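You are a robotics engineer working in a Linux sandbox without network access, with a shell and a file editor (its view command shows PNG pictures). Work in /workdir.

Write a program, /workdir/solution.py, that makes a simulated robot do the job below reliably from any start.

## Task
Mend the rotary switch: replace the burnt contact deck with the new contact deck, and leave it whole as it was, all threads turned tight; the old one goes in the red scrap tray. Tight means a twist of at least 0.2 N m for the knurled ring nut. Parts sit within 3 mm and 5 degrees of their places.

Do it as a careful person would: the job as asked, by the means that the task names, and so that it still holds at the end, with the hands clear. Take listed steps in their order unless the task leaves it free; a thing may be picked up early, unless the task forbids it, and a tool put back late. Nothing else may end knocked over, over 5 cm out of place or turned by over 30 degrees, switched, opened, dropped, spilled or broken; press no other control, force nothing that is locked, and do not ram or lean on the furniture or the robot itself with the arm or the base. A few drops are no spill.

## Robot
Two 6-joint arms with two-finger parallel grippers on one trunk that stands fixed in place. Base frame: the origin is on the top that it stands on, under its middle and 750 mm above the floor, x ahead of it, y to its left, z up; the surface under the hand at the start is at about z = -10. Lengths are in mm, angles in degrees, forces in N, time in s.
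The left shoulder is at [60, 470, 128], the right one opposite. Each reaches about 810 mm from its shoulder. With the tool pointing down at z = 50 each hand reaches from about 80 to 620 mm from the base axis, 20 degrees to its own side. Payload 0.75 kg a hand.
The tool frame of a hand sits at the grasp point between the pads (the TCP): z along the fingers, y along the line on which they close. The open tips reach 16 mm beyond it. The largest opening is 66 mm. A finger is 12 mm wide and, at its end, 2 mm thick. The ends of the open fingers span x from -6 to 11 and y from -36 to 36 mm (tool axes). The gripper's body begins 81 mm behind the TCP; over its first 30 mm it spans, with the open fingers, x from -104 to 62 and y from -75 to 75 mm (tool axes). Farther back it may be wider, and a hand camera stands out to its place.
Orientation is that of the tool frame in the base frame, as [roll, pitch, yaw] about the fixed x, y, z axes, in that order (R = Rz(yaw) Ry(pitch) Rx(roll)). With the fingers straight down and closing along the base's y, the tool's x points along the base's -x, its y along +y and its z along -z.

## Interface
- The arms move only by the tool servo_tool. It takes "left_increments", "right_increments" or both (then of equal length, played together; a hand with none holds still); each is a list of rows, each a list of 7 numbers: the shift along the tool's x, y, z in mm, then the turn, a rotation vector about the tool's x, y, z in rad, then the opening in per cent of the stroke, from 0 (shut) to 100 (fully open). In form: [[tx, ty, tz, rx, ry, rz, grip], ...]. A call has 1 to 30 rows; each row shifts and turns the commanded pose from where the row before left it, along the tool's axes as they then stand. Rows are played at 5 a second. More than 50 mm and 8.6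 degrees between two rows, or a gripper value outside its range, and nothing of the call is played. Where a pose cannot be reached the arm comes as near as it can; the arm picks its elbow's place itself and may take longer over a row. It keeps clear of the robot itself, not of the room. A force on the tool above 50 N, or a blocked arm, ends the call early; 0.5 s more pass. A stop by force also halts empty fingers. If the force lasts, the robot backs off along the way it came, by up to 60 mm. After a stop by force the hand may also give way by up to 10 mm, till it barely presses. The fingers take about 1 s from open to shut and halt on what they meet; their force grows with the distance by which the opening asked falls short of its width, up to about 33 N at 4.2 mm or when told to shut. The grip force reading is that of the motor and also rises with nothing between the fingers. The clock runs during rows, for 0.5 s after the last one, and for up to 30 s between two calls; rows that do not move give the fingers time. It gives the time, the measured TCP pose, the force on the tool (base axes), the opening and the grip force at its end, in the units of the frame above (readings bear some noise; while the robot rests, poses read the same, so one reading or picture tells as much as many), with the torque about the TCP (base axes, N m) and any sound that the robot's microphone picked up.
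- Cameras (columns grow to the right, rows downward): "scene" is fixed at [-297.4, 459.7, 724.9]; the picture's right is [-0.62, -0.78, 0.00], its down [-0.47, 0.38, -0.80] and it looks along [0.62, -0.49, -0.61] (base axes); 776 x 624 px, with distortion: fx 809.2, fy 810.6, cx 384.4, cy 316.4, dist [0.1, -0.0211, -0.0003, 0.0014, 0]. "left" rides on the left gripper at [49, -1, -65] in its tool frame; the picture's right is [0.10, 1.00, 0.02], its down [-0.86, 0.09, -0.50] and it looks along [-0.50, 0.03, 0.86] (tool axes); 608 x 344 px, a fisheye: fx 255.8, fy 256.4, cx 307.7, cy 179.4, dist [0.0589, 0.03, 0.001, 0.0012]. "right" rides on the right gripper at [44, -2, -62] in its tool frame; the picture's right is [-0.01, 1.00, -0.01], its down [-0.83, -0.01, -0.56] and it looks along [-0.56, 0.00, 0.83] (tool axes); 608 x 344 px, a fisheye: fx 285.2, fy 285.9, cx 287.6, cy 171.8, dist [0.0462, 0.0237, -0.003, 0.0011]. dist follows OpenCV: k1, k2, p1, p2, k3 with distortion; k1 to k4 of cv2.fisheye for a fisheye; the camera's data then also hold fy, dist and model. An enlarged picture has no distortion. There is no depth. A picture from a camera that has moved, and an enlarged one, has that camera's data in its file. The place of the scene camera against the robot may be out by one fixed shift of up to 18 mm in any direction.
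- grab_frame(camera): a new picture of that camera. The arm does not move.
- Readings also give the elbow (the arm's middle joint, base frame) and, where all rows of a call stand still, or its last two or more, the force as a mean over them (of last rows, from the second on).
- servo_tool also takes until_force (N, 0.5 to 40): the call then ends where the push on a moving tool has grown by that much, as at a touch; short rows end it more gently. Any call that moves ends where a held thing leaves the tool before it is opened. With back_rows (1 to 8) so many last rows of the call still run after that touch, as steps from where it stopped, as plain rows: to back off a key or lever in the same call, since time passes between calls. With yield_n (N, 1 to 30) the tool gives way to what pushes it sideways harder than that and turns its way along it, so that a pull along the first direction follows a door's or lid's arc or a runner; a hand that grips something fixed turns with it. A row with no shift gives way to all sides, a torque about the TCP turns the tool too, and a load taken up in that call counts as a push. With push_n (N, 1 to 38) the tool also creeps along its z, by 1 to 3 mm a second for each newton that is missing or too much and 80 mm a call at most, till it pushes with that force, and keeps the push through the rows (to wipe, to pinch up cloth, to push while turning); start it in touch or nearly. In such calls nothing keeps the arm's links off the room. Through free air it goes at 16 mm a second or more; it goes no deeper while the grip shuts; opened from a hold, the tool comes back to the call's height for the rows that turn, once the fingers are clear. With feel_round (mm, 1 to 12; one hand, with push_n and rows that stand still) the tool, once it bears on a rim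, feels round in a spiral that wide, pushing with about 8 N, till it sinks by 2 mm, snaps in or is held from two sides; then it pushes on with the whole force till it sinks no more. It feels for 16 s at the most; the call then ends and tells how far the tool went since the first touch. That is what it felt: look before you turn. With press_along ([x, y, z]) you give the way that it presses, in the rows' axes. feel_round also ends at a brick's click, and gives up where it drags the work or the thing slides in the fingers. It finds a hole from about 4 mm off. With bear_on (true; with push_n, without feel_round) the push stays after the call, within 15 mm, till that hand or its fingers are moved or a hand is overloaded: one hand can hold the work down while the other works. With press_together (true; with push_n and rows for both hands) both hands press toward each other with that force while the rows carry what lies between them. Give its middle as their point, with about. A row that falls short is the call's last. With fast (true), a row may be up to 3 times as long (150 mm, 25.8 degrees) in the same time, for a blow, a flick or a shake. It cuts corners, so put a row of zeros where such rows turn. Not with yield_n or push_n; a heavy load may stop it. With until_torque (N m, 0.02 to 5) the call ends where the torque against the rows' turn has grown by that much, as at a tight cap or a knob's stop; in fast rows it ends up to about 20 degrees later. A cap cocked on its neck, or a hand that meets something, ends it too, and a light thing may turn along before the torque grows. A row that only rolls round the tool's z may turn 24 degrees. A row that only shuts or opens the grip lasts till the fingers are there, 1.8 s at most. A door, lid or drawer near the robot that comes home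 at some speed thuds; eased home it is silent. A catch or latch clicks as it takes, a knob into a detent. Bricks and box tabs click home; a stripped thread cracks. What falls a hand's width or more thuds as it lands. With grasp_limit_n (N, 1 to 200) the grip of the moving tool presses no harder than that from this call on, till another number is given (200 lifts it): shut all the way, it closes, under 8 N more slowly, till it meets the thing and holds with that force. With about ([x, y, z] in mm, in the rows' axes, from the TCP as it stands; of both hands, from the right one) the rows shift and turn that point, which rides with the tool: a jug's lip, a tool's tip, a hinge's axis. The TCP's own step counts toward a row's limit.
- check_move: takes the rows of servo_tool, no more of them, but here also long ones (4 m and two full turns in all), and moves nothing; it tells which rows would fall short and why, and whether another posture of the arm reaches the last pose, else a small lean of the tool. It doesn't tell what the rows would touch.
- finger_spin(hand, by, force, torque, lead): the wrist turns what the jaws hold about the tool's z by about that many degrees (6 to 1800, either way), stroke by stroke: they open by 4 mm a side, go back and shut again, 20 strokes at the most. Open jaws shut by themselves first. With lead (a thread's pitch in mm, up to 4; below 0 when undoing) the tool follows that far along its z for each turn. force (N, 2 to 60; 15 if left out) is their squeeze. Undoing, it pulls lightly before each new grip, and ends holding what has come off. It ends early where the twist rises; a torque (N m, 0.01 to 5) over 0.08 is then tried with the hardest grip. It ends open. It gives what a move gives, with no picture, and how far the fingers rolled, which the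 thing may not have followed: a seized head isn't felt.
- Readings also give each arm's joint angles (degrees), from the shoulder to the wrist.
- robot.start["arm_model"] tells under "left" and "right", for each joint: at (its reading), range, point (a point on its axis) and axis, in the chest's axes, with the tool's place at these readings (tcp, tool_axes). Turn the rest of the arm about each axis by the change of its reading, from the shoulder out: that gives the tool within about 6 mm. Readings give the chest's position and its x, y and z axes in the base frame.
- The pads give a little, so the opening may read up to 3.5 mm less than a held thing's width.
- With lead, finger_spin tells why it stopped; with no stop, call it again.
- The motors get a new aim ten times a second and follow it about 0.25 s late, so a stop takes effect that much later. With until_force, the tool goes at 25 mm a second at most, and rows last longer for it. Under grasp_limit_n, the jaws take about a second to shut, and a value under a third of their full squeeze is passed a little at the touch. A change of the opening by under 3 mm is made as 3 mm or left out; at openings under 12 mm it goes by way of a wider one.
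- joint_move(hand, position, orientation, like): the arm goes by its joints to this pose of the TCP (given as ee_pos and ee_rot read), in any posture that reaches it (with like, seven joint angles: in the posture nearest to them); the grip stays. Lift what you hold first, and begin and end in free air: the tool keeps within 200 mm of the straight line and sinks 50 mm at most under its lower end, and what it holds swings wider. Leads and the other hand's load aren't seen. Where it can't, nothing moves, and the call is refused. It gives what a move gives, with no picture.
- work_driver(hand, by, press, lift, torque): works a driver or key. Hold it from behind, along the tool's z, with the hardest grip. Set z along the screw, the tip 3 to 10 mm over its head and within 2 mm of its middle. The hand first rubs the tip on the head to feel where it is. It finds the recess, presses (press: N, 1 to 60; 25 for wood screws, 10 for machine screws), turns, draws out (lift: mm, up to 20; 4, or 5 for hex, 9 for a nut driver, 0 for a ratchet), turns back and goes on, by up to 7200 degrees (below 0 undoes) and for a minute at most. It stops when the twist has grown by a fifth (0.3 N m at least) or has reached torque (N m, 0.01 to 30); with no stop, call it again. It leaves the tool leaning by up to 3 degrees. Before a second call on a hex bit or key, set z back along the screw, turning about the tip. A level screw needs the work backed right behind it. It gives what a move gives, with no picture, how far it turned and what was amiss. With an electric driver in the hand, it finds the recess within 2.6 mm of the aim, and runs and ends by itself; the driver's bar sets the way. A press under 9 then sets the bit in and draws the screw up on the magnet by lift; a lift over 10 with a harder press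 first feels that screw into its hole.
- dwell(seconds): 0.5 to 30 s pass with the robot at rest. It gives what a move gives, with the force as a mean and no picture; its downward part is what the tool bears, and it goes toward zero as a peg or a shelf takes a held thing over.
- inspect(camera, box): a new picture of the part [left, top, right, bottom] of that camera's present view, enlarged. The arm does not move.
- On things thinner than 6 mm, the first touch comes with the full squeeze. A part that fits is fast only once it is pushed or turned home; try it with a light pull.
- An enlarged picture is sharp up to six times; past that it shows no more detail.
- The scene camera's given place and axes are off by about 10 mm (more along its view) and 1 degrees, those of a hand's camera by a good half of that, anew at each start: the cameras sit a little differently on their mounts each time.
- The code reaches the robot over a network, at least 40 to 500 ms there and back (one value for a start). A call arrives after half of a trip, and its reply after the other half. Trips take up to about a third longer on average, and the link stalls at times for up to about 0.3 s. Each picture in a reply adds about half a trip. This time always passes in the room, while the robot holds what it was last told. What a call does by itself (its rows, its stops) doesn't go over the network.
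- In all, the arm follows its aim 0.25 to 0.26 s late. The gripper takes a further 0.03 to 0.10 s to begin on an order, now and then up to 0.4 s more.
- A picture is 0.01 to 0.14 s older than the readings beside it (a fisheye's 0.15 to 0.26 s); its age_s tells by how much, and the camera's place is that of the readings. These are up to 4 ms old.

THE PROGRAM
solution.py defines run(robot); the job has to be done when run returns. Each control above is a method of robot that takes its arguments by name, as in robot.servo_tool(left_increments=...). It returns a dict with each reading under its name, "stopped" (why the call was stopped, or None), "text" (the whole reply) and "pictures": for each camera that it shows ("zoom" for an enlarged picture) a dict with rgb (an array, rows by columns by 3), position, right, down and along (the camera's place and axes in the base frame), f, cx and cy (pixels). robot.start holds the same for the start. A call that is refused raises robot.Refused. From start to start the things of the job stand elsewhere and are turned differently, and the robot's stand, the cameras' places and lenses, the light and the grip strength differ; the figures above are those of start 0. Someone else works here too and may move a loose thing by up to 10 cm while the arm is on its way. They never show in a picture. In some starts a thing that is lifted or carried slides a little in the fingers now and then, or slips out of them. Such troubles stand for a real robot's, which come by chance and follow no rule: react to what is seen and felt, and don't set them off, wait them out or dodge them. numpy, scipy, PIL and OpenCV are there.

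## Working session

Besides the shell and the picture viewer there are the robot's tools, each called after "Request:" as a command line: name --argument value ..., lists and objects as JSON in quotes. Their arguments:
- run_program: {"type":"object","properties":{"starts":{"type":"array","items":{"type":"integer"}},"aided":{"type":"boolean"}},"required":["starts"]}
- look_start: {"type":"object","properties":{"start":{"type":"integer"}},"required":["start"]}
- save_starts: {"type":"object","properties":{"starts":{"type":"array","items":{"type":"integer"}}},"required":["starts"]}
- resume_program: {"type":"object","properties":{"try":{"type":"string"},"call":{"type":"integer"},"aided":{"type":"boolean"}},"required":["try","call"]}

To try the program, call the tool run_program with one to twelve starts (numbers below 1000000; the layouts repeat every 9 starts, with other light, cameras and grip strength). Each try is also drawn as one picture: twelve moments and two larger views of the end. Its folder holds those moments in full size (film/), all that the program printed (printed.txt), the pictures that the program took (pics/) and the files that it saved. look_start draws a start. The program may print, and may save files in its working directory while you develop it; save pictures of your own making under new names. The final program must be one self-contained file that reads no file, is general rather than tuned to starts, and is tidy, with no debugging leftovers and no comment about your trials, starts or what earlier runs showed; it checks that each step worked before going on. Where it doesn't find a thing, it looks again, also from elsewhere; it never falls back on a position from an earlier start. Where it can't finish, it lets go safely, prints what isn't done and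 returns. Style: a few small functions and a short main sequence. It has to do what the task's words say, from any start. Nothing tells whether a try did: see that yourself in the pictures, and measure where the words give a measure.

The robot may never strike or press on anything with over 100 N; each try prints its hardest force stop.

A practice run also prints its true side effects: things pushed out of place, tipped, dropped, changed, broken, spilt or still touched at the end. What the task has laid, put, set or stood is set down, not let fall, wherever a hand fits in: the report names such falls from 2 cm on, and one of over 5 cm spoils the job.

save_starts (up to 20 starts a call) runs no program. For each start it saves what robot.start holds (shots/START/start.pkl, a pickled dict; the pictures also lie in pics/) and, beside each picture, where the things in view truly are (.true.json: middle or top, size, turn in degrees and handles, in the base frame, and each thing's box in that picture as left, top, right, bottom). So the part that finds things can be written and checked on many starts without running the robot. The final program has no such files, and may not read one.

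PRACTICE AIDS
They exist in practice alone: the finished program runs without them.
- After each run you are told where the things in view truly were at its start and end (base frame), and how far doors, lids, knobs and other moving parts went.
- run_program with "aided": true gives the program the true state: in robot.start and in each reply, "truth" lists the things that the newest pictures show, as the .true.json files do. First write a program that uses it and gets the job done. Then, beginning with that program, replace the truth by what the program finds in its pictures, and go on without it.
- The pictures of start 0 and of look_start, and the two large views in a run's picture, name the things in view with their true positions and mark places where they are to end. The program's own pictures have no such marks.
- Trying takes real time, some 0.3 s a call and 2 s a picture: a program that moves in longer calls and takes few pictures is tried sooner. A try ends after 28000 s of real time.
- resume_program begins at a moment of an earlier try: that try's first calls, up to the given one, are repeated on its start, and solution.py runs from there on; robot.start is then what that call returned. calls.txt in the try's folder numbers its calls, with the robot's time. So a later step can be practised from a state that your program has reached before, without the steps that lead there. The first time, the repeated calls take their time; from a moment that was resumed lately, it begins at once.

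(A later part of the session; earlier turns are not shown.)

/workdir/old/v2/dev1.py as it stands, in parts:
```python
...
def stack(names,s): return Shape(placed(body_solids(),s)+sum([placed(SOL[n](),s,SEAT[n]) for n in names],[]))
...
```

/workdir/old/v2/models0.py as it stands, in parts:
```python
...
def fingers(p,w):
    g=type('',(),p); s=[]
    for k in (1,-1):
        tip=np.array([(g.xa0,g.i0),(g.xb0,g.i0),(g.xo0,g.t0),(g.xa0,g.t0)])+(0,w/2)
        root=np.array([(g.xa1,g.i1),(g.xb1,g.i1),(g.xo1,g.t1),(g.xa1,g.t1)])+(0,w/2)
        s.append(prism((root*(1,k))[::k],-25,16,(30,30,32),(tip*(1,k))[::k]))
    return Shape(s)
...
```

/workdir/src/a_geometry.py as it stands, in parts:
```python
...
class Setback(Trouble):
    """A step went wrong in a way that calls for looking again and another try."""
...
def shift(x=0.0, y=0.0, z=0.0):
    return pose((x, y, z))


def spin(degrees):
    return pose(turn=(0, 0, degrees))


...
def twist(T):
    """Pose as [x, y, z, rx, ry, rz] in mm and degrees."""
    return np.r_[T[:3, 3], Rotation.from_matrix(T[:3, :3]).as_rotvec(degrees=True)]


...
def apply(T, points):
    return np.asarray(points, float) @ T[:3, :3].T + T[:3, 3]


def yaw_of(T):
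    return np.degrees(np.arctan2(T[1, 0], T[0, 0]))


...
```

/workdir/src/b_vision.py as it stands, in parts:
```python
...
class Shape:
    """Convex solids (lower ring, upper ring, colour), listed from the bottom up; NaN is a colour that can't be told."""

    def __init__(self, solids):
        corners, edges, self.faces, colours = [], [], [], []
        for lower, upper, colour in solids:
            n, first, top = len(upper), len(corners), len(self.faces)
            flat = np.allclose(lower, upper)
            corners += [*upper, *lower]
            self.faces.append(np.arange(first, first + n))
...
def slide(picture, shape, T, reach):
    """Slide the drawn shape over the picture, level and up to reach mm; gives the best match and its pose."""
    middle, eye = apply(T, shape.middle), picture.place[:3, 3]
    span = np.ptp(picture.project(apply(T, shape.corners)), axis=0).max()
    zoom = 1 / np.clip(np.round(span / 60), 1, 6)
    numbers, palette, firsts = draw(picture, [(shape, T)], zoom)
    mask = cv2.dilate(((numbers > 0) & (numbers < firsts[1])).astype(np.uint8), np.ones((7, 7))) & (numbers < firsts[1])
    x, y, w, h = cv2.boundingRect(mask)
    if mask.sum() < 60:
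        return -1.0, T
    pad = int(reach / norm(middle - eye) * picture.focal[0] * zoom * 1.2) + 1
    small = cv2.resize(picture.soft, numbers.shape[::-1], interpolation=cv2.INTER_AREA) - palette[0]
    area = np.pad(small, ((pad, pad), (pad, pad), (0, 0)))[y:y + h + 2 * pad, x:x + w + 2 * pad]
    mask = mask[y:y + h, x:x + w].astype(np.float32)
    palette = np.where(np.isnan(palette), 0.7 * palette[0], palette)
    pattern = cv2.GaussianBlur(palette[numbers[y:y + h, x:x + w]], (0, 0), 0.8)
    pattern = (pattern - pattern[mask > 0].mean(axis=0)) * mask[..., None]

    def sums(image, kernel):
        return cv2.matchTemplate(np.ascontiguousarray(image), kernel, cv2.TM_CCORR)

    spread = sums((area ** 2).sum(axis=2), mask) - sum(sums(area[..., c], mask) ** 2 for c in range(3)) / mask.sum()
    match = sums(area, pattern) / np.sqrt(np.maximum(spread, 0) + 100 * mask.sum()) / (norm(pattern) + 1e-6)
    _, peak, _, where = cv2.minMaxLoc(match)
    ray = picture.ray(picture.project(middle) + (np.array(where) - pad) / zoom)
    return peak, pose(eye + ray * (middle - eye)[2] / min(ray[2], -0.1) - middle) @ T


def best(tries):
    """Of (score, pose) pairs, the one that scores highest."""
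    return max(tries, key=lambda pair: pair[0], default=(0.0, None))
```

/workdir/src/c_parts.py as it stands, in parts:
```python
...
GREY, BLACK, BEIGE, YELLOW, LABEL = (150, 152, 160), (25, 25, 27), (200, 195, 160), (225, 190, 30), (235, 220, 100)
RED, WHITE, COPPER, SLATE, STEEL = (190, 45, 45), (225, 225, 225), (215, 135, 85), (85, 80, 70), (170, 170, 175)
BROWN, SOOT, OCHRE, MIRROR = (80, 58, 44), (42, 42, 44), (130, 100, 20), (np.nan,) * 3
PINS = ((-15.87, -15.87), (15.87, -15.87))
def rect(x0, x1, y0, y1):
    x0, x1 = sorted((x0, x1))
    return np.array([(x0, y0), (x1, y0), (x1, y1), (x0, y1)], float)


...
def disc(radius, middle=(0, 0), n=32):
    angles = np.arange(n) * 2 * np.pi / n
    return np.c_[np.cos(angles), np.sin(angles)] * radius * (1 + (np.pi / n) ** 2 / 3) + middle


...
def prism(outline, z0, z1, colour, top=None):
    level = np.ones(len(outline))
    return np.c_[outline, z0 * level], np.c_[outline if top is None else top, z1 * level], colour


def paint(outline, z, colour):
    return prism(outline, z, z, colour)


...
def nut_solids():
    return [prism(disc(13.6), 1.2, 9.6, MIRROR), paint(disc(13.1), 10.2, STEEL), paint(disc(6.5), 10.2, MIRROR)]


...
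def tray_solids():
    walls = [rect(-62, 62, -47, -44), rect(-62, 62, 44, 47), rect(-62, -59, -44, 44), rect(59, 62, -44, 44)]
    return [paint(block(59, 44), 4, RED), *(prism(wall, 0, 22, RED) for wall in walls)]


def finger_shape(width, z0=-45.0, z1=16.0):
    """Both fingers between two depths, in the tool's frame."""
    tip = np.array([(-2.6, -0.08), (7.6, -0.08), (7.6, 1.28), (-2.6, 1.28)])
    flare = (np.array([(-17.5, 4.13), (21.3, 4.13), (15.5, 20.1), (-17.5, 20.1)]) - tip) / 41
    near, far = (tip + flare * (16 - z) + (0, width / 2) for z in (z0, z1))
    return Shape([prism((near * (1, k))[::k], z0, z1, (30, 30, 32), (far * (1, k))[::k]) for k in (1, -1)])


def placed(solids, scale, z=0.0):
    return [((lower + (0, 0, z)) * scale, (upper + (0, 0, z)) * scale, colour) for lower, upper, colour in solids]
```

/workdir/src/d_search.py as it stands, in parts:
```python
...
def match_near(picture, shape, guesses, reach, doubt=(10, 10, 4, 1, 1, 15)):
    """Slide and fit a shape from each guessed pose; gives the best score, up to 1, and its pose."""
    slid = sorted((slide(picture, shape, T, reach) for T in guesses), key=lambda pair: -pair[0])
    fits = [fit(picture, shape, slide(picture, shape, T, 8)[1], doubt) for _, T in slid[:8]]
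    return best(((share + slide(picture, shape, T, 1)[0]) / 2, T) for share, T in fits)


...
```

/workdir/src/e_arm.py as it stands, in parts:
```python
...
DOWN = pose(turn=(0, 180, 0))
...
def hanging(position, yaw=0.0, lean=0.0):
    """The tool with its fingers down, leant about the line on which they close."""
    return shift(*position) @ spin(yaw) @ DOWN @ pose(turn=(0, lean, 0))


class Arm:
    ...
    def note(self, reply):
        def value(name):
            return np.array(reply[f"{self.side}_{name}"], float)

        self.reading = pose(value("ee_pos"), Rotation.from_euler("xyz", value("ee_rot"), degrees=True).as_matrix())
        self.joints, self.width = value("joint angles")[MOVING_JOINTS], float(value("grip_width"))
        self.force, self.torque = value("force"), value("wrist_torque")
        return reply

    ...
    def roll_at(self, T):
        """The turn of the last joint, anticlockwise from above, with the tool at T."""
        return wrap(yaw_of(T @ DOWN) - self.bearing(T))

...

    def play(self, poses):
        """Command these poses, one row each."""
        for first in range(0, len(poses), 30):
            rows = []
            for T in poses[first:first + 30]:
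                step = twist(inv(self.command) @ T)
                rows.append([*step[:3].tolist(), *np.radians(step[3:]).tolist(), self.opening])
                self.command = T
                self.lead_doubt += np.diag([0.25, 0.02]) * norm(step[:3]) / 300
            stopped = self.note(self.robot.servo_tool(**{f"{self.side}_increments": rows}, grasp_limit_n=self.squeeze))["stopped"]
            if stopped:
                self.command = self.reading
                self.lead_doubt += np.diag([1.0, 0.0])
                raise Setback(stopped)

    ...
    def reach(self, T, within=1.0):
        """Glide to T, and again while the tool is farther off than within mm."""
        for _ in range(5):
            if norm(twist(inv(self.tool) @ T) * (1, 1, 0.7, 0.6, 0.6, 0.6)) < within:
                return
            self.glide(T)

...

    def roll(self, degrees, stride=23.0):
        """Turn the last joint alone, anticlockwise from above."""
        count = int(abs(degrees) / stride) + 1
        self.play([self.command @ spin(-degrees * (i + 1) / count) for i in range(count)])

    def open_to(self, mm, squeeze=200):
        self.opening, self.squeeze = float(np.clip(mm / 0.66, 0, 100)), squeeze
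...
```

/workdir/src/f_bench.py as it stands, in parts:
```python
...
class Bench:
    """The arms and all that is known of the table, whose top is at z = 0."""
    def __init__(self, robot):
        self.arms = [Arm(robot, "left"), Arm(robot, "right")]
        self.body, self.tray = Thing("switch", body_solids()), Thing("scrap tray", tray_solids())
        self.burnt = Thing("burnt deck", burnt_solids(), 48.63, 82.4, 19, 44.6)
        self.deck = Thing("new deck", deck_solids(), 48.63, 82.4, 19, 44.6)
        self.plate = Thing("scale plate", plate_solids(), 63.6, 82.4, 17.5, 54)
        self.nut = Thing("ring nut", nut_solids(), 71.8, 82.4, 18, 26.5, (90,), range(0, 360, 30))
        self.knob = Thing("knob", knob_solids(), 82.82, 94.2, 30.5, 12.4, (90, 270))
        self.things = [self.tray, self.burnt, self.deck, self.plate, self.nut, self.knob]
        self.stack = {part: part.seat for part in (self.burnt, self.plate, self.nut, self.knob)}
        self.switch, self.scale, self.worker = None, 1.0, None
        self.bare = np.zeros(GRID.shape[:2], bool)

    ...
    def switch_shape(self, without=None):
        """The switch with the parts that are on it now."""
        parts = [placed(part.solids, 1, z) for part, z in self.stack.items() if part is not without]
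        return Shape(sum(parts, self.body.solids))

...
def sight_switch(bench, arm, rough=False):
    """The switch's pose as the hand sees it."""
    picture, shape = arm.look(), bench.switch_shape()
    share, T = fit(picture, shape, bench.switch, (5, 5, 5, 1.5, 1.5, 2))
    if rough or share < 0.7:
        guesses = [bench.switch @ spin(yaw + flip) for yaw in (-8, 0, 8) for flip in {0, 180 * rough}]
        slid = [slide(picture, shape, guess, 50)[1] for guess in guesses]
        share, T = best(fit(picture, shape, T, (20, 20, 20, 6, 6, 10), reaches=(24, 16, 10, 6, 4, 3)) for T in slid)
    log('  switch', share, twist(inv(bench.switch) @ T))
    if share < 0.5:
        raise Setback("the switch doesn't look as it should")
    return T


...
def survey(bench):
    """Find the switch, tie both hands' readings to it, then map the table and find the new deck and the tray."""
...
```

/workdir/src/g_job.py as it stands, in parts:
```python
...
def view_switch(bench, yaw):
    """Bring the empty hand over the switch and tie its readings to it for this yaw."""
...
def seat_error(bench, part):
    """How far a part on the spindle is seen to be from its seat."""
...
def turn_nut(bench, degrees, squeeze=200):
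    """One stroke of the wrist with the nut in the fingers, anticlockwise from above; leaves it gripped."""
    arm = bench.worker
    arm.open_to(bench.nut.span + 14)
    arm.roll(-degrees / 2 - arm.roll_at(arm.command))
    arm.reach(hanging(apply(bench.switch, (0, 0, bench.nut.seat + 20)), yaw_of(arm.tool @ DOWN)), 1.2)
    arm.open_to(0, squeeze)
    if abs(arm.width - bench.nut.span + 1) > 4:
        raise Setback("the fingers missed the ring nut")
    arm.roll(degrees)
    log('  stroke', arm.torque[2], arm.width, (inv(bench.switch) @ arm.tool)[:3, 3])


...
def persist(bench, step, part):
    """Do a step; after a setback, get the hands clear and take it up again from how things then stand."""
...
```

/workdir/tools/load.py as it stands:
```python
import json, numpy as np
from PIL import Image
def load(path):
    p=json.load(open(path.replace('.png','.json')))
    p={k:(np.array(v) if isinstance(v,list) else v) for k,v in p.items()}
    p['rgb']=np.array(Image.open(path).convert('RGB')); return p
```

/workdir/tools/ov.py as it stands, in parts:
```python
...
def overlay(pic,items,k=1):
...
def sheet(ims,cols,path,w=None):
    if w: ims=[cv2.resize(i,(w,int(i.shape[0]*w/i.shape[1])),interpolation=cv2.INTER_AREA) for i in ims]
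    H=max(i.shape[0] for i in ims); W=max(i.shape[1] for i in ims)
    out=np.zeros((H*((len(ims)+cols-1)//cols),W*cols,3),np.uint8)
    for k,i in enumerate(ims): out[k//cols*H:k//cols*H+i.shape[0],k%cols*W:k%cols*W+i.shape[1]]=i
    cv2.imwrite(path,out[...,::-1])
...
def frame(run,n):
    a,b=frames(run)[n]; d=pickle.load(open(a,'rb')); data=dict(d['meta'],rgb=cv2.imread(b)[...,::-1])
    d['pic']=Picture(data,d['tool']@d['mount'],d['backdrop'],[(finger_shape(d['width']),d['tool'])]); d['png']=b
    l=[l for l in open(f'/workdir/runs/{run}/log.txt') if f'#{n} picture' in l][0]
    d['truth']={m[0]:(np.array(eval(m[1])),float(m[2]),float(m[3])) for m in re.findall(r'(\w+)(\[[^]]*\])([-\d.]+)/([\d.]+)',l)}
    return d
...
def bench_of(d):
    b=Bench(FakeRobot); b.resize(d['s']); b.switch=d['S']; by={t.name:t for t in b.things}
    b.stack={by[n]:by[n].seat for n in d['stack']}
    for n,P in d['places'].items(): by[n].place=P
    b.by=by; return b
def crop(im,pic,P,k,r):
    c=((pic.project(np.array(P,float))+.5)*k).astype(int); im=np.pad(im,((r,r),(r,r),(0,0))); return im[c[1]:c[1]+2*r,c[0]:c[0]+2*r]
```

View /tmp/a.png

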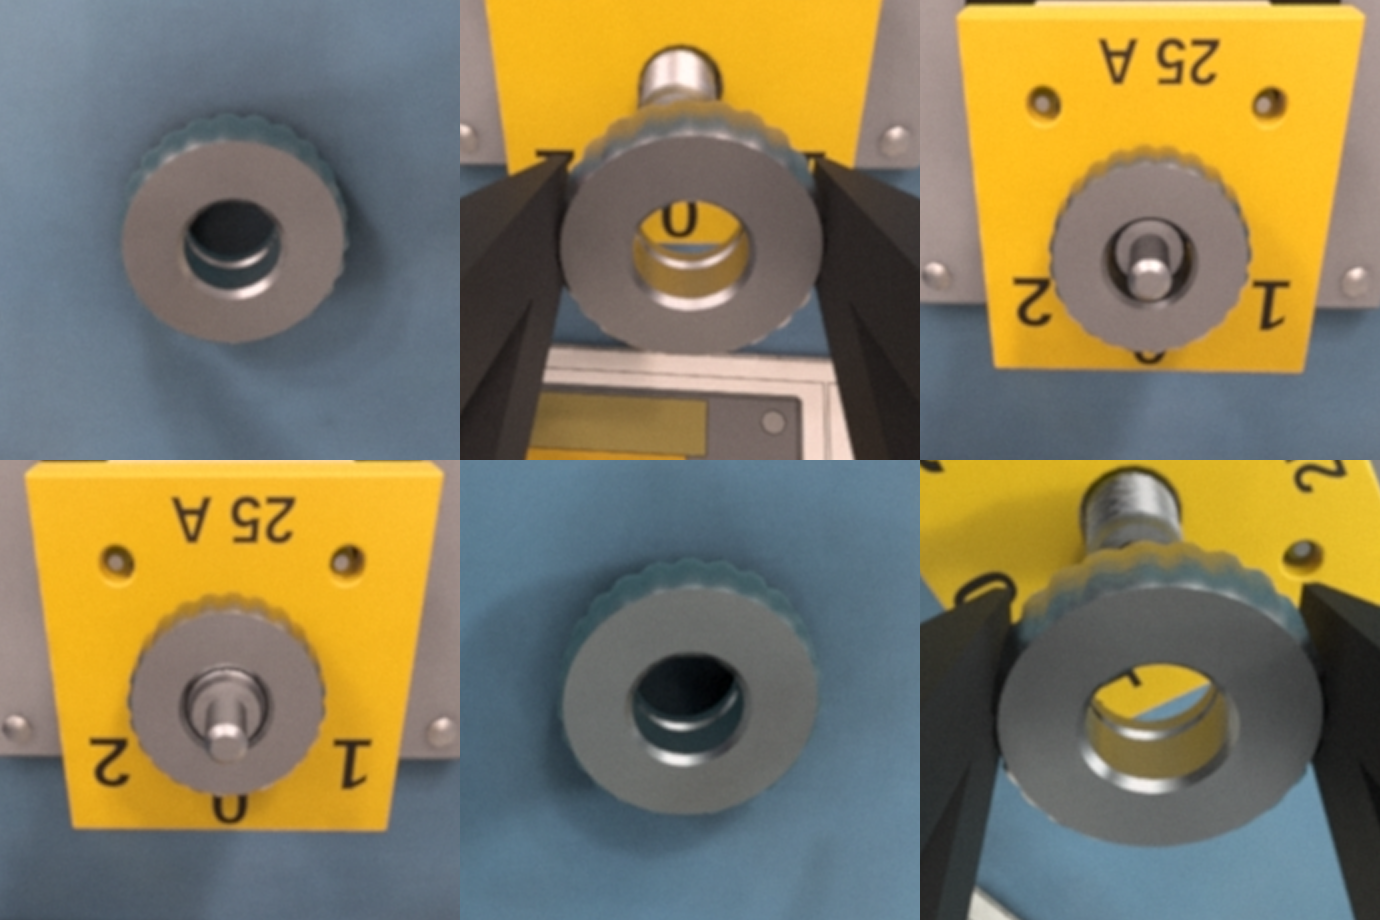

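```bash
cd /workdir && cat > /tmp/nutc.py <<'E'
import sys; sys.path.insert(0,'/workdir/tools')
from ov import *
F=[('020_start9',n) for n in (195,200,460,463,468,473,480,490,502,513,551,617)]+[('020_start11',n) for n in (215,220,457,460,468,473,479,497)]
D=[frame(r,n) for r,n in F]
for r,rb in ((13.3,7),(13.5,7),(13.5,6.7),(13.7,7.2)):
    out=[]
    for (run,n),d in zip(F,D):
        pic=d['pic']; b=bench_of(d); s=d['s']
        sh=Shape(placed([paint(disc(r),10.4,STEEL),paint(disc(rb),10.4,MIRROR)],s))
        tz=d['truth']['nut'][0][2]+(9.7 if '9' in run[4:] else 9.3)-5.2*s
        if d['load']=='ring nut':
            b.stack.pop(b.nut,None)
            pic.fingers=[(finger_shape(d['width'],-45,apply(d['grip'],sh.corners)[:,2].min()),d['tool'])]
            axes=np.abs(d['grip'][:3,:3].T); doubt=np.r_[axes@(3,1,3),axes@(.7,1,.01)]
            sc,T=best(fit(pic,sh,d['tool']@shift(x,0,z)@d['grip'],doubt,[(b.switch_shape(),b.switch)]) for x in (0,-3,3) for z in (0,-2,3)); k='h'
        elif 'ring nut' in d['stack']:
            rest=b.switch_shape(without=b.nut)
            sc,T=best(fit(pic,sh,b.switch@shift(z=z),(1,1,4,1,1,2),[(rest,b.switch)]) for z in np.arange(b.nut.seat,95,3)); k='s'
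        else:
            P=d['places']['ring nut'].copy(); P[2,3]=0
            sc,T=match_near(pic,sh,[P],40); k='t'
        out.append(f"{k}{sc:.2f}:{T[2,3]-tz:+.1f}")
    print(r,rb,*out)
E
python3 /tmp/nutc.py
```

```text
13.3 7 h0.31:-6.8 h0.34:+2.2 t0.74:+0.1 t0.65:+0.7 h0.40:+2.2 h0.33:+4.7 h0.37:+2.4 h0.45:+3.8 h0.45:+4.2 h0.44:+3.5 s0.56:+2.7 s0.64:+2.6 h0.27:-1.0 h0.45:+1.4 t0.76:+0.7 t0.70:+1.0 h0.49:-0.4 h0.37:+0.7 h0.46:-1.7 s0.56:+1.1
13.5 7 h0.31:-3.1 h0.36:+1.7 t0.75:-1.5 t0.64:-0.6 h0.39:+1.6 h0.35:-1.2 h0.36:+3.2 h0.46:+3.2 h0.45:+3.5 h0.45:-2.8 s0.60:+1.8 s0.64:+1.1 h0.31:-1.9 h0.46:+0.9 t0.79:-0.9 t0.71:-0.3 h0.52:-0.5 h0.43:-3.8 h0.49:-5.4 s0.61:-0.3
13.5 6.7 h0.32:-7.8 h0.39:+2.6 t0.83:-1.4 t0.72:-0.2 h0.40:+0.1 h0.48:-0.3 h0.50:-0.9 h0.56:+1.3 h0.55:+1.8 h0.54:+0.8 s0.75:+1.7 s0.77:+0.9 h0.39:-1.3 h0.56:-0.3 t0.86:-0.8 t0.80:-0.1 h0.55:-0.3 h0.52:-2.8 h0.50:-3.5 s0.82:-0.4
13.7 7.2 h0.30:-4.6 h0.34:-0.0 t0.74:-3.3 t0.65:-1.7 h0.38:-0.1 h0.34:+2.5 h0.37:+1.2 h0.45:+2.5 h0.46:+2.8 h0.45:+1.3 s0.58:+0.6 s0.63:-0.1 h0.27:-2.7 h0.46:-0.3 t0.76:-2.6 t0.70:-1.4 h0.47:-1.5 h0.40:+0.1 h0.44:-3.2 s0.63:-1.2
```

```bash
cd /workdir && cat > /tmp/nutc.py <<'E'
import sys; sys.path.insert(0,'/workdir/tools')
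from ov import *
F=[('020_start9',n) for n in (195,200,460,463,468,473,480,490,502,513,551,617)]+[('020_start11',n) for n in (215,220,457,460,468,473,479,497)]
D=[frame(r,n) for r,n in F]
G=(112,110,110)
M=eval(sys.argv[1])
for m in M:
    out=[]; ims=[]
    for (run,n),d in zip(F,D):
        pic=d['pic']; b=bench_of(d); s=d['s']
        sh=Shape(placed(m,s))
        tz=d['truth']['nut'][0][2]+(9.7 if '9' in run[4:] else 9.3)-5.2*s
        if d['load']=='ring nut':
            b.stack.pop(b.nut,None)
            pic.fingers=[(finger_shape(d['width'],-45,apply(d['grip'],sh.corners)[:,2].min()),d['tool'])]
            axes=np.abs(d['grip'][:3,:3].T); doubt=np.r_[axes@(3,1,3),axes@(.7,1,.01)]
            sc,T=best(fit(pic,sh,d['tool']@shift(x,0,z)@d['grip'],doubt,[(b.switch_shape(),b.switch)]) for x in (0,-3,3) for z in (0,-2,3)); k='h'
        elif 'ring nut' in d['stack']:
            rest=b.switch_shape(without=b.nut)
            sc,T=best(fit(pic,sh,b.switch@shift(z=z),(1,1,4,1,1,2),[(rest,b.switch)]) for z in np.arange(b.nut.seat,95,3)); k='s'
        else:
            P=d['places']['ring nut'].copy(); P[2,3]=0
            sc,T=match_near(pic,sh,[P],40); k='t'
        out.append(f"{k}{sc:.2f}:{T[2,3]-tz:+.1f}")
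        if n in (195,473,617,215,479,463): ims.append(crop(overlay(pic,[(sh,T)],2),pic,apply(T,(0,0,7)),2,200))
    print(*out)
sheet(ims,4,'/tmp/a.png')
E
python3 /tmp/nutc.py "[[paint(disc(13.5),10.4,MIRROR)],[paint(disc(13.5),10.4,G),paint(disc(6.6),10.4,MIRROR)],[paint(disc(13.5),10.4,MIRROR),paint(disc(6.6),10.4,MIRROR)],[paint(disc(13.5),10.4,MIRROR),paint(disc(6.2),9.7,MIRROR)]]"
```

```text
h0.95:-0.9 h0.96:+0.2 t0.23:-0.3 t-0.50:-0.3 h0.94:-0.3 h0.89:+0.3 h0.90:-0.5 h0.91:-0.8 h0.90:+0.0 h0.89:-1.2 s0.76:+2.9 s0.89:+1.7 h0.91:-1.6 h0.98:-0.4 t-0.50:-0.1 t-0.50:-0.1 h0.89:-1.3 h0.84:-2.1 h0.79:-3.1 s0.78:+0.4
h0.61:-1.1 h0.77:+0.8 t0.52:+1.0 t0.59:-0.2 h0.71:+0.5 h0.40:+0.3 h0.49:-0.9 h0.47:-0.7 h0.47:-0.7 h0.49:-1.7 s0.60:+1.5 s0.62:+1.7 h0.50:-2.0 h0.76:+0.1 t0.38:-0.1 t0.37:+1.0 h0.76:-0.8 h0.33:-2.6 h0.35:-3.6 s0.62:+0.7
h0.85:-0.9 h0.88:+0.3 t0.23:-0.3 t-0.50:-0.3 h0.86:+0.1 h0.88:+0.1 h0.86:-0.2 h0.87:-0.4 h0.88:+0.3 h0.87:-0.7 s0.69:+2.0 s0.78:+1.8 h0.81:-1.5 h0.93:-0.2 t-0.50:-0.1 t-0.50:-0.1 h0.91:-0.9 h0.75:-2.4 h0.78:-3.0 s0.81:-0.8
h0.95:-1.0 h0.88:+0.3 t0.22:-0.3 t-0.50:-0.3 h0.87:-0.3 h0.79:-0.3 h0.78:-0.8 h0.81:-0.9 h0.80:-0.6 h0.76:-1.4 s0.79:+2.3 s0.81:+1.8 h0.89:-1.8 h0.85:-0.4 t-0.50:-0.1 t-0.50:-0.1 h0.82:-1.6 h0.71:-3.3 h0.73:-3.6 s0.73:+0.1
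```

View /tmp/a.png

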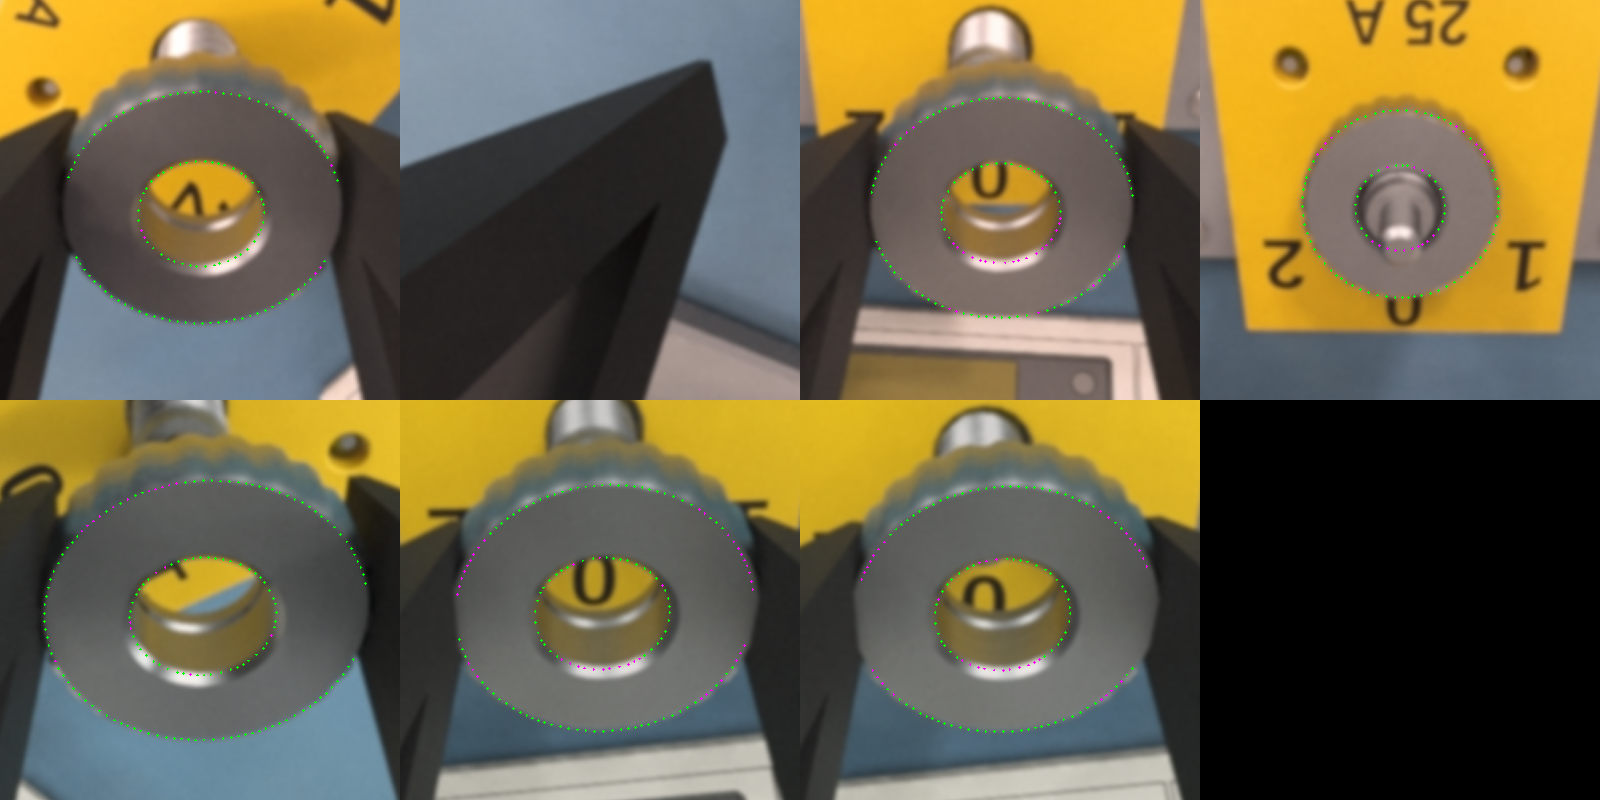

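```bash
cd /workdir && python3 - <<'E'
import re
p='src/b_vision.py'; s=open(p).read()
s=s.replace("    palette = np.where(np.isnan(palette), 0.7 * palette[0], palette)\n    pattern = cv2.GaussianBlur(palette[numbers","    pattern = cv2.GaussianBlur(np.nan_to_num(palette, nan=1.1 * palette[0].mean())[numbers")
s=s.replace("NaN is a colour that can't be told.","NaN is the colour of bright metal.")
open(p,'w').write(s)
E
python3 /tmp/nutc.py "[[paint(disc(13.5),10.4,MIRROR),paint(disc(6.6),10.4,SOOT)],[paint(disc(13.4),10.6,MIRROR),paint(disc(6.5),10.6,SOOT)],[paint(disc(13.45),10.6,MIRROR),paint(disc(6.7),10.6,SOOT)]]"
```

```text
h0.85:-0.9 h0.88:+0.3 t0.82:-1.4 t0.75:-0.4 h0.86:+0.1 h0.88:+0.1 h0.86:-0.2 h0.87:-0.4 h0.88:+0.3 h0.87:-0.7 s0.69:+2.0 s0.78:+1.8 h0.81:-1.5 h0.93:-0.2 t0.86:-0.7 t0.81:-0.0 h0.91:-0.9 h0.75:-2.4 h0.78:-3.0 s0.81:-0.8
h0.77:-0.6 h0.88:+0.9 t0.83:-0.7 t0.75:+0.0 h0.85:+0.5 h0.88:+0.4 h0.85:+0.1 h0.86:+0.2 h0.88:+0.6 h0.87:-0.4 s0.65:+2.3 s0.79:+2.2 h0.76:-1.3 h0.92:-0.1 t0.85:-0.1 t0.80:+0.4 h0.89:-0.6 h0.74:-1.8 h0.80:-3.0 s0.80:-0.1
h0.87:-0.8 h0.85:+0.4 t0.82:-1.1 t0.75:-0.2 h0.85:-0.2 h0.85:-0.1 h0.83:-0.4 h0.87:-0.6 h0.85:-0.2 h0.85:-1.0 s0.64:+1.6 s0.73:+1.7 h0.86:-1.5 h0.94:-0.4 t0.85:-0.5 t0.80:+0.0 h0.87:-1.3 h0.80:-2.5 h0.79:-2.9 s0.75:-0.7
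```

```bash
cd /workdir && python3 - <<'E'
p='src/c_parts.py'; s=open(p).read()
s=s.replace("return [prism(disc(13.6), 1.2, 9.6, MIRROR), paint(disc(13.1), 10.2, STEEL), paint(disc(6.5), 10.2, MIRROR)]","return [paint(disc(13.45), 10.6, METAL), paint(disc(6.6), 10.6, SOOT)]")
s=s.replace("RED, WHITE, COPPER, SLATE, STEEL = (190, 45, 45), (225, 225, 225), (215, 135, 85), (85, 80, 70), (170, 170, 175)","RED, WHITE, COPPER, SLATE = (190, 45, 45), (225, 225, 225), (215, 135, 85), (85, 80, 70)")
s=s.replace("OCHRE, MIRROR =","OCHRE, METAL =")
open(p,'w').write(s)
p='src/e_arm.py'; s=open(p).read()
s=s.replace('''    def play(self, poses):
        """Command these poses, one row each."""''','''    def play(self, poses, **until):
        """Command these poses, one row each."""''')
s=s.replace('''            stopped = self.note(self.robot.servo_tool(**{f"{self.side}_increments": rows}, grasp_limit_n=self.squeeze))["stopped"]
''','''            reply = self.robot.servo_tool(**{f"{self.side}_increments": rows}, grasp_limit_n=self.squeeze, **until)
            stopped = self.note(reply)["stopped"]
''')
s=s.replace('''    def roll(self, degrees, stride=23.0):''','''    def roll(self, degrees, stride=23.0, **until):''')
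s=s.replace('''for i in range(count)])

    def open_to''','''for i in range(count)], **until)

    def open_to''')
s=s.replace('''value("force"), value("wrist_torque")''','''value("force"), -value("wrist_torque") @ self.reading[:3, 2]''')
open(p,'w').write(s)
p='src/g_job.py'; s=open(p).read()
s=s.replace("arm.torque[2]","arm.torque")
open(p,'w').write(s)
p='src/f_bench.py'; s=open(p).read()
s=s.replace("    if share < 0.5:\n        raise Setback(\"the switch","    if share < 0.4:\n        raise Setback(\"the switch")
s=s.replace('nut_solids(), 71.8, 82.4','nut_solids(), 71.5, 82.4')
open(p,'w').write(s)
E
cat > solution.py <<'E'
import sys; sys.path.insert(0,'/workdir/src')
from g_job import *
def run(robot):
    import devtools; robot = devtools.Log(robot)
    bench = Bench(robot); devtools.STATE['bench'] = bench
    survey(bench)
    persist(bench, take_off, bench.knob)
    arm=bench.worker
    view_switch(bench,90); seat_error(bench,bench.nut)
    for k in range(6):
        arm.open_to(bench.nut.span + 14)
        arm.roll(155 - arm.roll_at(arm.command))
        arm.reach(hanging(apply(bench.switch, (0, 0, bench.nut.seat + 20)), yaw_of(arm.tool @ DOWN)), 1.2)
        arm.open_to(0)
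        try:
            arm.roll(-235, 8, until_torque=0.2)
            log('  stroke',arm.torque,arm.width)
        except Setback as e:
            log('  stop',e,arm.torque,arm.roll_at(arm.reading)); break
    out=[]
    try:
        for i in range(30):
            arm.roll(-3); out.append(f'{arm.joints[5]:.0f}:{arm.torque:.2f}')
    except Setback as e: log('  stop',e)
    log('  ramp',*out, twist(inv(bench.switch)@arm.tool)[:3])
    arm.open_to(44); view_switch(bench,90); seat_error(bench,bench.nut)
E
```

```text
(no output)
```

Request:
run_program --starts '[12,14,16,17]' --aided true

```text
start 12: the program ran to its end; ended at 240 s after 196 calls; force stops 0; side effects: none; picture: runs/021_start12/film.png
truly, at the start (base frame, mm): new contact deck middle [114.0, -14.0, 5.0], turned -70.0 degrees; scale plate middle [305.0, 25.0, 65.0], turned -102.0 degrees; knurled ring nut middle [305.0, 25.0, 75.0], turned 155.0 degrees; pointer knob middle [306.0, 25.0, 94.0], turned -102.0 degrees; burnt contact deck middle [305.0, 25.0, 54.0], turned -102.0 degrees; red scrap tray top [335.0, -136.0, 2.0], turned -99.0 degrees; red scrap tray middle [335.0, -136.0, 10.0], turned -99.0 degrees; switch leaflet middle [592.0, 64.0, 121.0], turned -100.0 degrees
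truly, at the end (base frame, mm): new contact deck middle [114.0, -14.0, 5.0], turned -70.0 degrees; scale plate middle [305.0, 25.0, 65.0], turned -102.0 degrees; knurled ring nut middle [305.0, 25.0, 75.0], turned -124.0 degrees; pointer knob middle [197.0, -104.0, 10.0], turned -100.0 degrees; burnt contact deck middle [305.0, 25.0, 54.0], turned -102.0 degrees; red scrap tray middle [335.0, -136.0, 10.0], turned -99.0 degrees; switch leaflet middle [592.0, 64.0, 121.0], turned -100.0 degrees

start 14: the program ran to its end; ended at 229 s after 188 calls; force stops 0; side effects: none; picture: runs/021_start14/film.png
truly, at the start (base frame, mm): new contact deck middle [133.0, -4.0, 2.0], turned -87.0 degrees; scale plate middle [298.0, 71.0, 64.0], turned -86.0 degrees; knurled ring nut middle [298.0, 71.0, 75.0], turned -127.0 degrees; pointer knob middle [298.0, 71.0, 94.0], turned -86.0 degrees; burnt contact deck middle [298.0, 71.0, 52.0], turned -86.0 degrees; red scrap tray top [392.0, -260.0, -2.0], turned -68.0 degrees; switch leaflet middle [498.0, 184.0, 132.0], turned -69.0 degrees; red scrap tray middle [392.0, -260.0, 5.0], turned -68.0 degrees
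truly, at the end (base frame, mm): new contact deck middle [133.0, -4.0, 2.0], turned -87.0 degrees; scale plate middle [298.0, 71.0, 64.0], turned -86.0 degrees; knurled ring nut middle [298.0, 71.0, 74.0], turned -95.0 degrees; pointer knob middle [177.0, 107.0, 7.0], turned -89.0 degrees; burnt contact deck middle [298.0, 71.0, 52.0], turned -86.0 degrees; red scrap tray top [392.0, -260.0, -2.0], turned -68.0 degrees; switch leaflet middle [498.0, 184.0, 132.0], turned -69.0 degrees; red scrap tray middle [392.0, -260.0, 5.0], turned -68.0 degrees

start 16: the program ran to its end; ended at 261 s after 195 calls; force stops 0; side effects: none; picture: runs/021_start16/film.png
truly, at the start (base frame, mm): new contact deck middle [119.0, -58.0, 4.0], turned -100.0 degrees; scale plate middle [326.0, 17.0, 65.0], turned -100.0 degrees; knurled ring nut middle [326.0, 17.0, 76.0], turned 168.0 degrees; pointer knob middle [327.0, 17.0, 94.0], turned -100.0 degrees; burnt contact deck middle [326.0, 17.0, 53.0], turned -100.0 degrees; red scrap tray top [364.0, -237.0, 0.0], turned -105.0 degrees; switch leaflet middle [506.0, 65.0, 134.0], turned -98.0 degrees; red scrap tray middle [364.0, -237.0, 8.0], turned -105.0 degrees
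truly, at the end (base frame, mm): new contact deck middle [119.0, -58.0, 4.0], turned -100.0 degrees; scale plate middle [326.0, 17.0, 65.0], turned -100.0 degrees; knurled ring nut middle [326.0, 17.0, 74.0], turned -122.0 degrees; pointer knob middle [266.0, 148.0, 9.0], turned -100.0 degrees; burnt contact deck middle [326.0, 17.0, 53.0], turned -100.0 degrees; red scrap tray top [364.0, -237.0, 0.0], turned -105.0 degrees; switch leaflet middle [506.0, 65.0, 134.0], turned -98.0 degrees; red scrap tray middle [364.0, -237.0, 8.0], turned -105.0 degrees

start 17: the program ran to its end; ended at 256 s after 192 calls; force stops 0; side effects: none; picture: runs/021_start17/film.png
truly, at the start (base frame, mm): new contact deck middle [248.0, -45.0, 1.0], turned -114.0 degrees; scale plate middle [292.0, 84.0, 61.0], turned -87.0 degrees; knurled ring nut middle [292.0, 84.0, 72.0], turned -58.0 degrees; pointer knob middle [293.0, 84.0, 90.0], turned -87.0 degrees; burnt contact deck middle [292.0, 84.0, 49.0], turned -87.0 degrees; red scrap tray top [411.0, -163.0, -3.0], turned -88.0 degrees; switch leaflet middle [485.0, 187.0, 122.0], turned -78.0 degrees; red scrap tray middle [411.0, -163.0, 5.0], turned -88.0 degrees
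truly, at the end (base frame, mm): new contact deck middle [248.0, -45.0, 1.0], turned -114.0 degrees; scale plate middle [292.0, 84.0, 61.0], turned -85.0 degrees; knurled ring nut middle [292.0, 84.0, 70.0], turned -84.0 degrees; pointer knob middle [289.0, 204.0, 6.0], turned -91.0 degrees; burnt contact deck middle [292.0, 84.0, 49.0], turned -87.0 degrees; red scrap tray top [411.0, -163.0, -3.0], turned -88.0 degrees; switch leaflet middle [485.0, 187.0, 122.0], turned -78.0 degrees; red scrap tray middle [411.0, -163.0, 5.0], turned -88.0 degrees
```

```bash
cd /workdir && for k in 12 14 16 17; do echo == $k; grep -E '^  (stroke|stop|ramp|seat)|^measure|^worker' runs/021_start$k/log.txt | cut -c1-420; grep -iE 'sound|crack|click' runs/021_start$k/log.txt | sed 's/.* w / /' | cut -c1-150 | head -5; done
```

```text
== 12
measure 1.01 -1.74 [0.64 0.77 0.85 0.68 0.17]
worker right [ 298.7    15.33    0.     -0.     -0.   -102.91] [array([ 0.45, -0.22,  2.55,  4.44, -1.  , -2.1 ]), array([ -3.05, -20.11,   5.12,  -2.43,   2.9 ,  -1.44])]
  seat ring nut 0.7 [-0.16 -0.65  1.97  0.25 -0.1   0.04] [-0.02  0.   -0.08  0.01  0.02  0.01]
  stroke 0.08 25.1
  stop stopped in row 4 (right hand): the torque grew by the amount asked; the commanded pose is now the measured one -0.33 132.56
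  ramp -132:0.34 -129:0.35 -126:0.48 -124:0.50 -121:0.55 -118:0.60 -115:0.67 -112:0.65 -110:0.72 -106:0.64 -103:0.59 -100:0.57 -97:0.56 -93:0.09 -91:0.72 -88:0.78 -84:0.41 -82:0.44 -78:0.47 -76:0.47 -72:0.45 -69:0.52 -66:0.45 -65:0.87 -62:0.99 -57:0.29 -54:0.43 -51:0.44 -48:0.41 -45:0.52 [10.69  4.81 93.26]
  seat ring nut 0.86 [-0.19 -0.85  1.27  0.28 -0.1   0.01] [-0.01  0.   -0.05 -0.02  0.    0.  ]
== 14
measure 1.03 -1.09 [0.04 0.1  0.13 0.11 0.06]
worker left [299.62  72.84   0.     0.     0.   -86.13] [array([-0.72, -0.07,  5.15, -1.17,  0.28, -1.07]), array([-4.87,  5.67, 10.47,  3.99,  1.91,  2.63])]
  seat ring nut 0.87 [-0.09 -0.66  2.25  0.13  0.    0.03] [ 0.    0.   -0.02  0.01 -0.    0.  ]
  stroke 0.09 27.7
  stop stopped in row 12 (left hand): the torque grew by the amount asked; the commanded pose is now the measured one -0.25 71.76
  ramp 72:0.41 69:0.37 66:0.31 63:0.25 59:0.20 56:0.14 52:-0.04 50:-0.03 47:0.12 44:0.19 42:0.33 39:0.49 36:0.50 34:0.54 31:0.51 28:0.48 25:0.55 22:0.54 18:0.49 15:0.49 12:0.33 9:0.30 6:0.31 3:0.39 0:0.42 -3:0.42 -5:0.59 -8:0.56 -11:0.64 -16:0.02 [-6.3  -2.54 94.16]
  seat ring nut 0.91 [-0.06 -0.39  1.2  -0.09  0.05  0.01] [ 0.    0.   -0.03  0.03 -0.    0.  ]
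== 16
measure 1.0 -2.3 [0.29 0.4  0.26 0.26 0.17]
worker left [327.61  22.2    0.    -0.    -0.   -99.5 ] [array([-1.27,  0.19,  1.8 , -1.69, -0.99, -2.31]), array([1.3 , 4.5 , 4.83, 2.08, 1.83, 2.41])]
  seat ring nut 0.8 [-0.04 -0.52  2.57  0.29 -0.04  0.01] [ 0.    0.    0.    0.01  0.01 -0.  ]
  stroke 0.03 26.1
  stroke 0.08 25.2
  stop stopped in row 23 (left hand): the torque grew by the amount asked; the commanded pose is now the measured one -0.36 -11.98
  stop stopped in row 1 (left hand): the held thing left the tool; the commanded pose is now the measured one
  ramp -12:0.35 -15:0.40 -18:0.46 -21:0.50 -23:0.56 -26:0.60 -29:0.68 -31:0.74 -35:0.70 -38:0.82 -41:0.64 -43:0.78 -47:0.74 -50:0.58 -52:0.83 -55:0.90 -60:0.48 -63:0.46 -66:0.45 -68:0.48 -72:0.50 -74:0.59 -77:0.53 -79:0.86 -82:1.02 -88:0.10 [-7.54 15.32 91.97]
  seat ring nut 0.88 [-0.06 -0.75  1.37  0.16 -0.02  0.02] [ 0.   -0.01 -0.05 -0.06 -0.   -0.  ]
== 17
measure 0.99 -3.49 [0.25 0.16 0.21 0.33 0.19]
worker left [291.4   84.56   0.     0.     0.   -86.51] [array([-2.31, -1.44,  6.05,  0.19, -0.87, -3.55]), array([-5.31,  5.7 ,  6.97,  0.78, -1.82, -1.15])]
  seat ring nut 0.68 [ 0.08 -0.87  3.4   0.46 -0.01  0.05] [ 0.01 -0.    0.01 -0.01  0.    0.  ]
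  stroke 0.03 25.2
  stroke 0.1 24.6
  stroke 0.08 24.9
  stop stopped in row 9 (left hand): the torque grew by the amount asked; the commanded pose is now the measured one -0.26 96.42
  stop stopped in row 1 (left hand): the held thing left the tool; the commanded pose is now the measured one
  ramp 95:0.33 92:0.30 90:0.36 87:0.33 83:0.44 81:0.44 78:0.40 73:0.07 70:0.09 67:0.06 65:0.09 62:0.22 59:0.30 56:0.35 53:0.24 50:0.26 46:0.12 43:0.12 [-10.92 -14.31  91.51]
  seat ring nut 0.86 [ 0.16 -0.62  1.74  0.21 -0.02  0.02] [-0.01  0.01 -0.06  0.04 -0.03 -0.  ]
```

```bash
cd /workdir; grep -h '^seek' runs/02[01]*/log.txt | cut -c1-60 | sort | awk '{printf "%s %s %s; ", $2,$3,$4}'; python3 - <<'E'
import json,glob
for k in range(0,27):
    d=json.load(open(f'/workdir/shots/{k}/pics/000_scene.true.json'))
    t=[t for t in d['things'] if 'tray' in t['name']]
    print(k,[x['size'] for x in t],end='; ')
E
grep -B1 '^tray' runs/020*/log.txt | grep -o '020_start[0-9]*\|#[0-9]* picture'
```

```text
new deck 0.79; new deck 0.83; new deck 0.84; new deck 0.84; new deck 0.84; new deck 0.88; scrap tray 0.65; scrap tray 0.72; scrap tray 0.75; scrap tray 0.77; scrap tray 0.82; scrap tray 0.85; switch 0.0 None; switch 0.0 None; switch 0.0 None; switch 0.0 None; switch 0.0 None; switch 0.0 None; switch 0.86 left; switch 0.87 left; switch 0.87 left; switch 0.87 right; switch 0.87 right; switch 0.92 right; 0 [[118.0, 91.0], [126.0, 99.0, 22.0]]; 1 [[120.0, 86.0], [128.0, 94.0, 23.0]]; 2 [[118.0, 91.0], [126.0, 98.0, 22.0]]; 3 [[121.0, 90.0], [129.0, 98.0, 24.0]]; 4 [[114.0, 90.0], [122.0, 98.0, 22.0]]; 5 [[115.0, 90.0], [123.0, 98.0, 22.0]]; 6 [[121.0, 85.0], [129.0, 93.0, 23.0]]; 7 [[122.0, 85.0], [130.0, 93.0, 24.0]]; 8 [[114.0, 87.0], [122.0, 94.0, 23.0]]; 9 [[118.0, 91.0], [126.0, 99.0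, 22.0]]; 10 [[120.0, 86.0], [128.0, 94.0, 23.0]]; 11 [[118.0, 91.0], [126.0, 98.0, 22.0]]; 12 [[121.0, 90.0], [129.0, 98.0, 24.0]]; 13 [[114.0, 90.0], [122.0, 98.0, 22.0]]; 14 [[115.0, 90.0], [123.0, 98.0, 22.0]]; 15 [[121.0, 85.0], [129.0, 93.0, 23.0]]; 16 [[122.0, 85.0], [130.0, 93.0, 24.0]]; 17 [[114.0, 87.0], [122.0, 94.0, 23.0]]; 18 [[118.0, 91.0], [126.0, 99.0, 22.0]]; 19 [[120.0, 86.0], [128.0, 94.0, 23.0]]; 20 [[118.0, 91.0], [126.0, 98.0, 22.0]]; 21 [[121.0, 90.0], [129.0, 98.0, 24.0]]; 22 [[114.0, 90.0], [122.0, 98.0, 22.0]]; 23 [[115.0, 90.0], [123.0, 98.0, 22.0]]; 24 [[121.0, 85.0], [129.0, 93.0, 23.0]]; 25 [[122.0, 85.0], [130.0, 93.0, 24.0]]; 26 [[114.0, 87.0], [122.0, 94.0, 23.0]]; 020_start11
#304 picture
020_start11
020_start9
#313 picture
020_start9
```

```bash
cd /workdir && python3 - <<'E'
p='src/c_parts.py'; s=open(p).read()
s=s.replace("walls = [rect(-62, 62, -47, -44), rect(-62, 62, 44, 47), rect(-62, -59, -44, 44), rect(59, 62, -44, 44)]","walls = [rect(-63, 63, -48, -44), rect(-63, 63, 44, 48), rect(-63, -59, -44, 44), rect(59, 63, -44, 44)]").replace("prism(wall, 0, 22, RED)","prism(wall, 0, 23, RED)")
open(p,'w').write(s)
E
cat > /tmp/tr.py <<'E'
import sys; sys.path.insert(0,'/workdir/tools')
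from ov import *
ims=[]
for run,n in (('020_start11',304),('020_start9',313)):
    d=frame(run,n); pic=d['pic']; b=bench_of(d)
    pic.fingers.append((b.burnt.shape,d['tool']@d['grip']))
    sc,T=match_near(pic,b.tray.shape,[b.tray.place@spin(y) for y in range(0,180,20)],40)
    print(sc,slide(pic,b.tray.shape,T,1)[0],twist(T),d['truth']['tray'])
    ims.append(overlay(pic,[(b.tray.shape,T)]))
sheet(ims,2,'/tmp/a.png')
E
python3 /tmp/tr.py
```

```text
0.5361964536340613 0.7092350125312805 [ 250.18 -362.55   -1.24    0.09    0.34  101.37] (array([ 246., -361.,    2.]), -79.0, 0.0)
0.6299734950720609 0.7077491879463196 [ 288.45 -183.33   -0.29   -0.5    -0.65   93.54] (array([ 287., -186.,    1.]), -86.0, 0.0)
```

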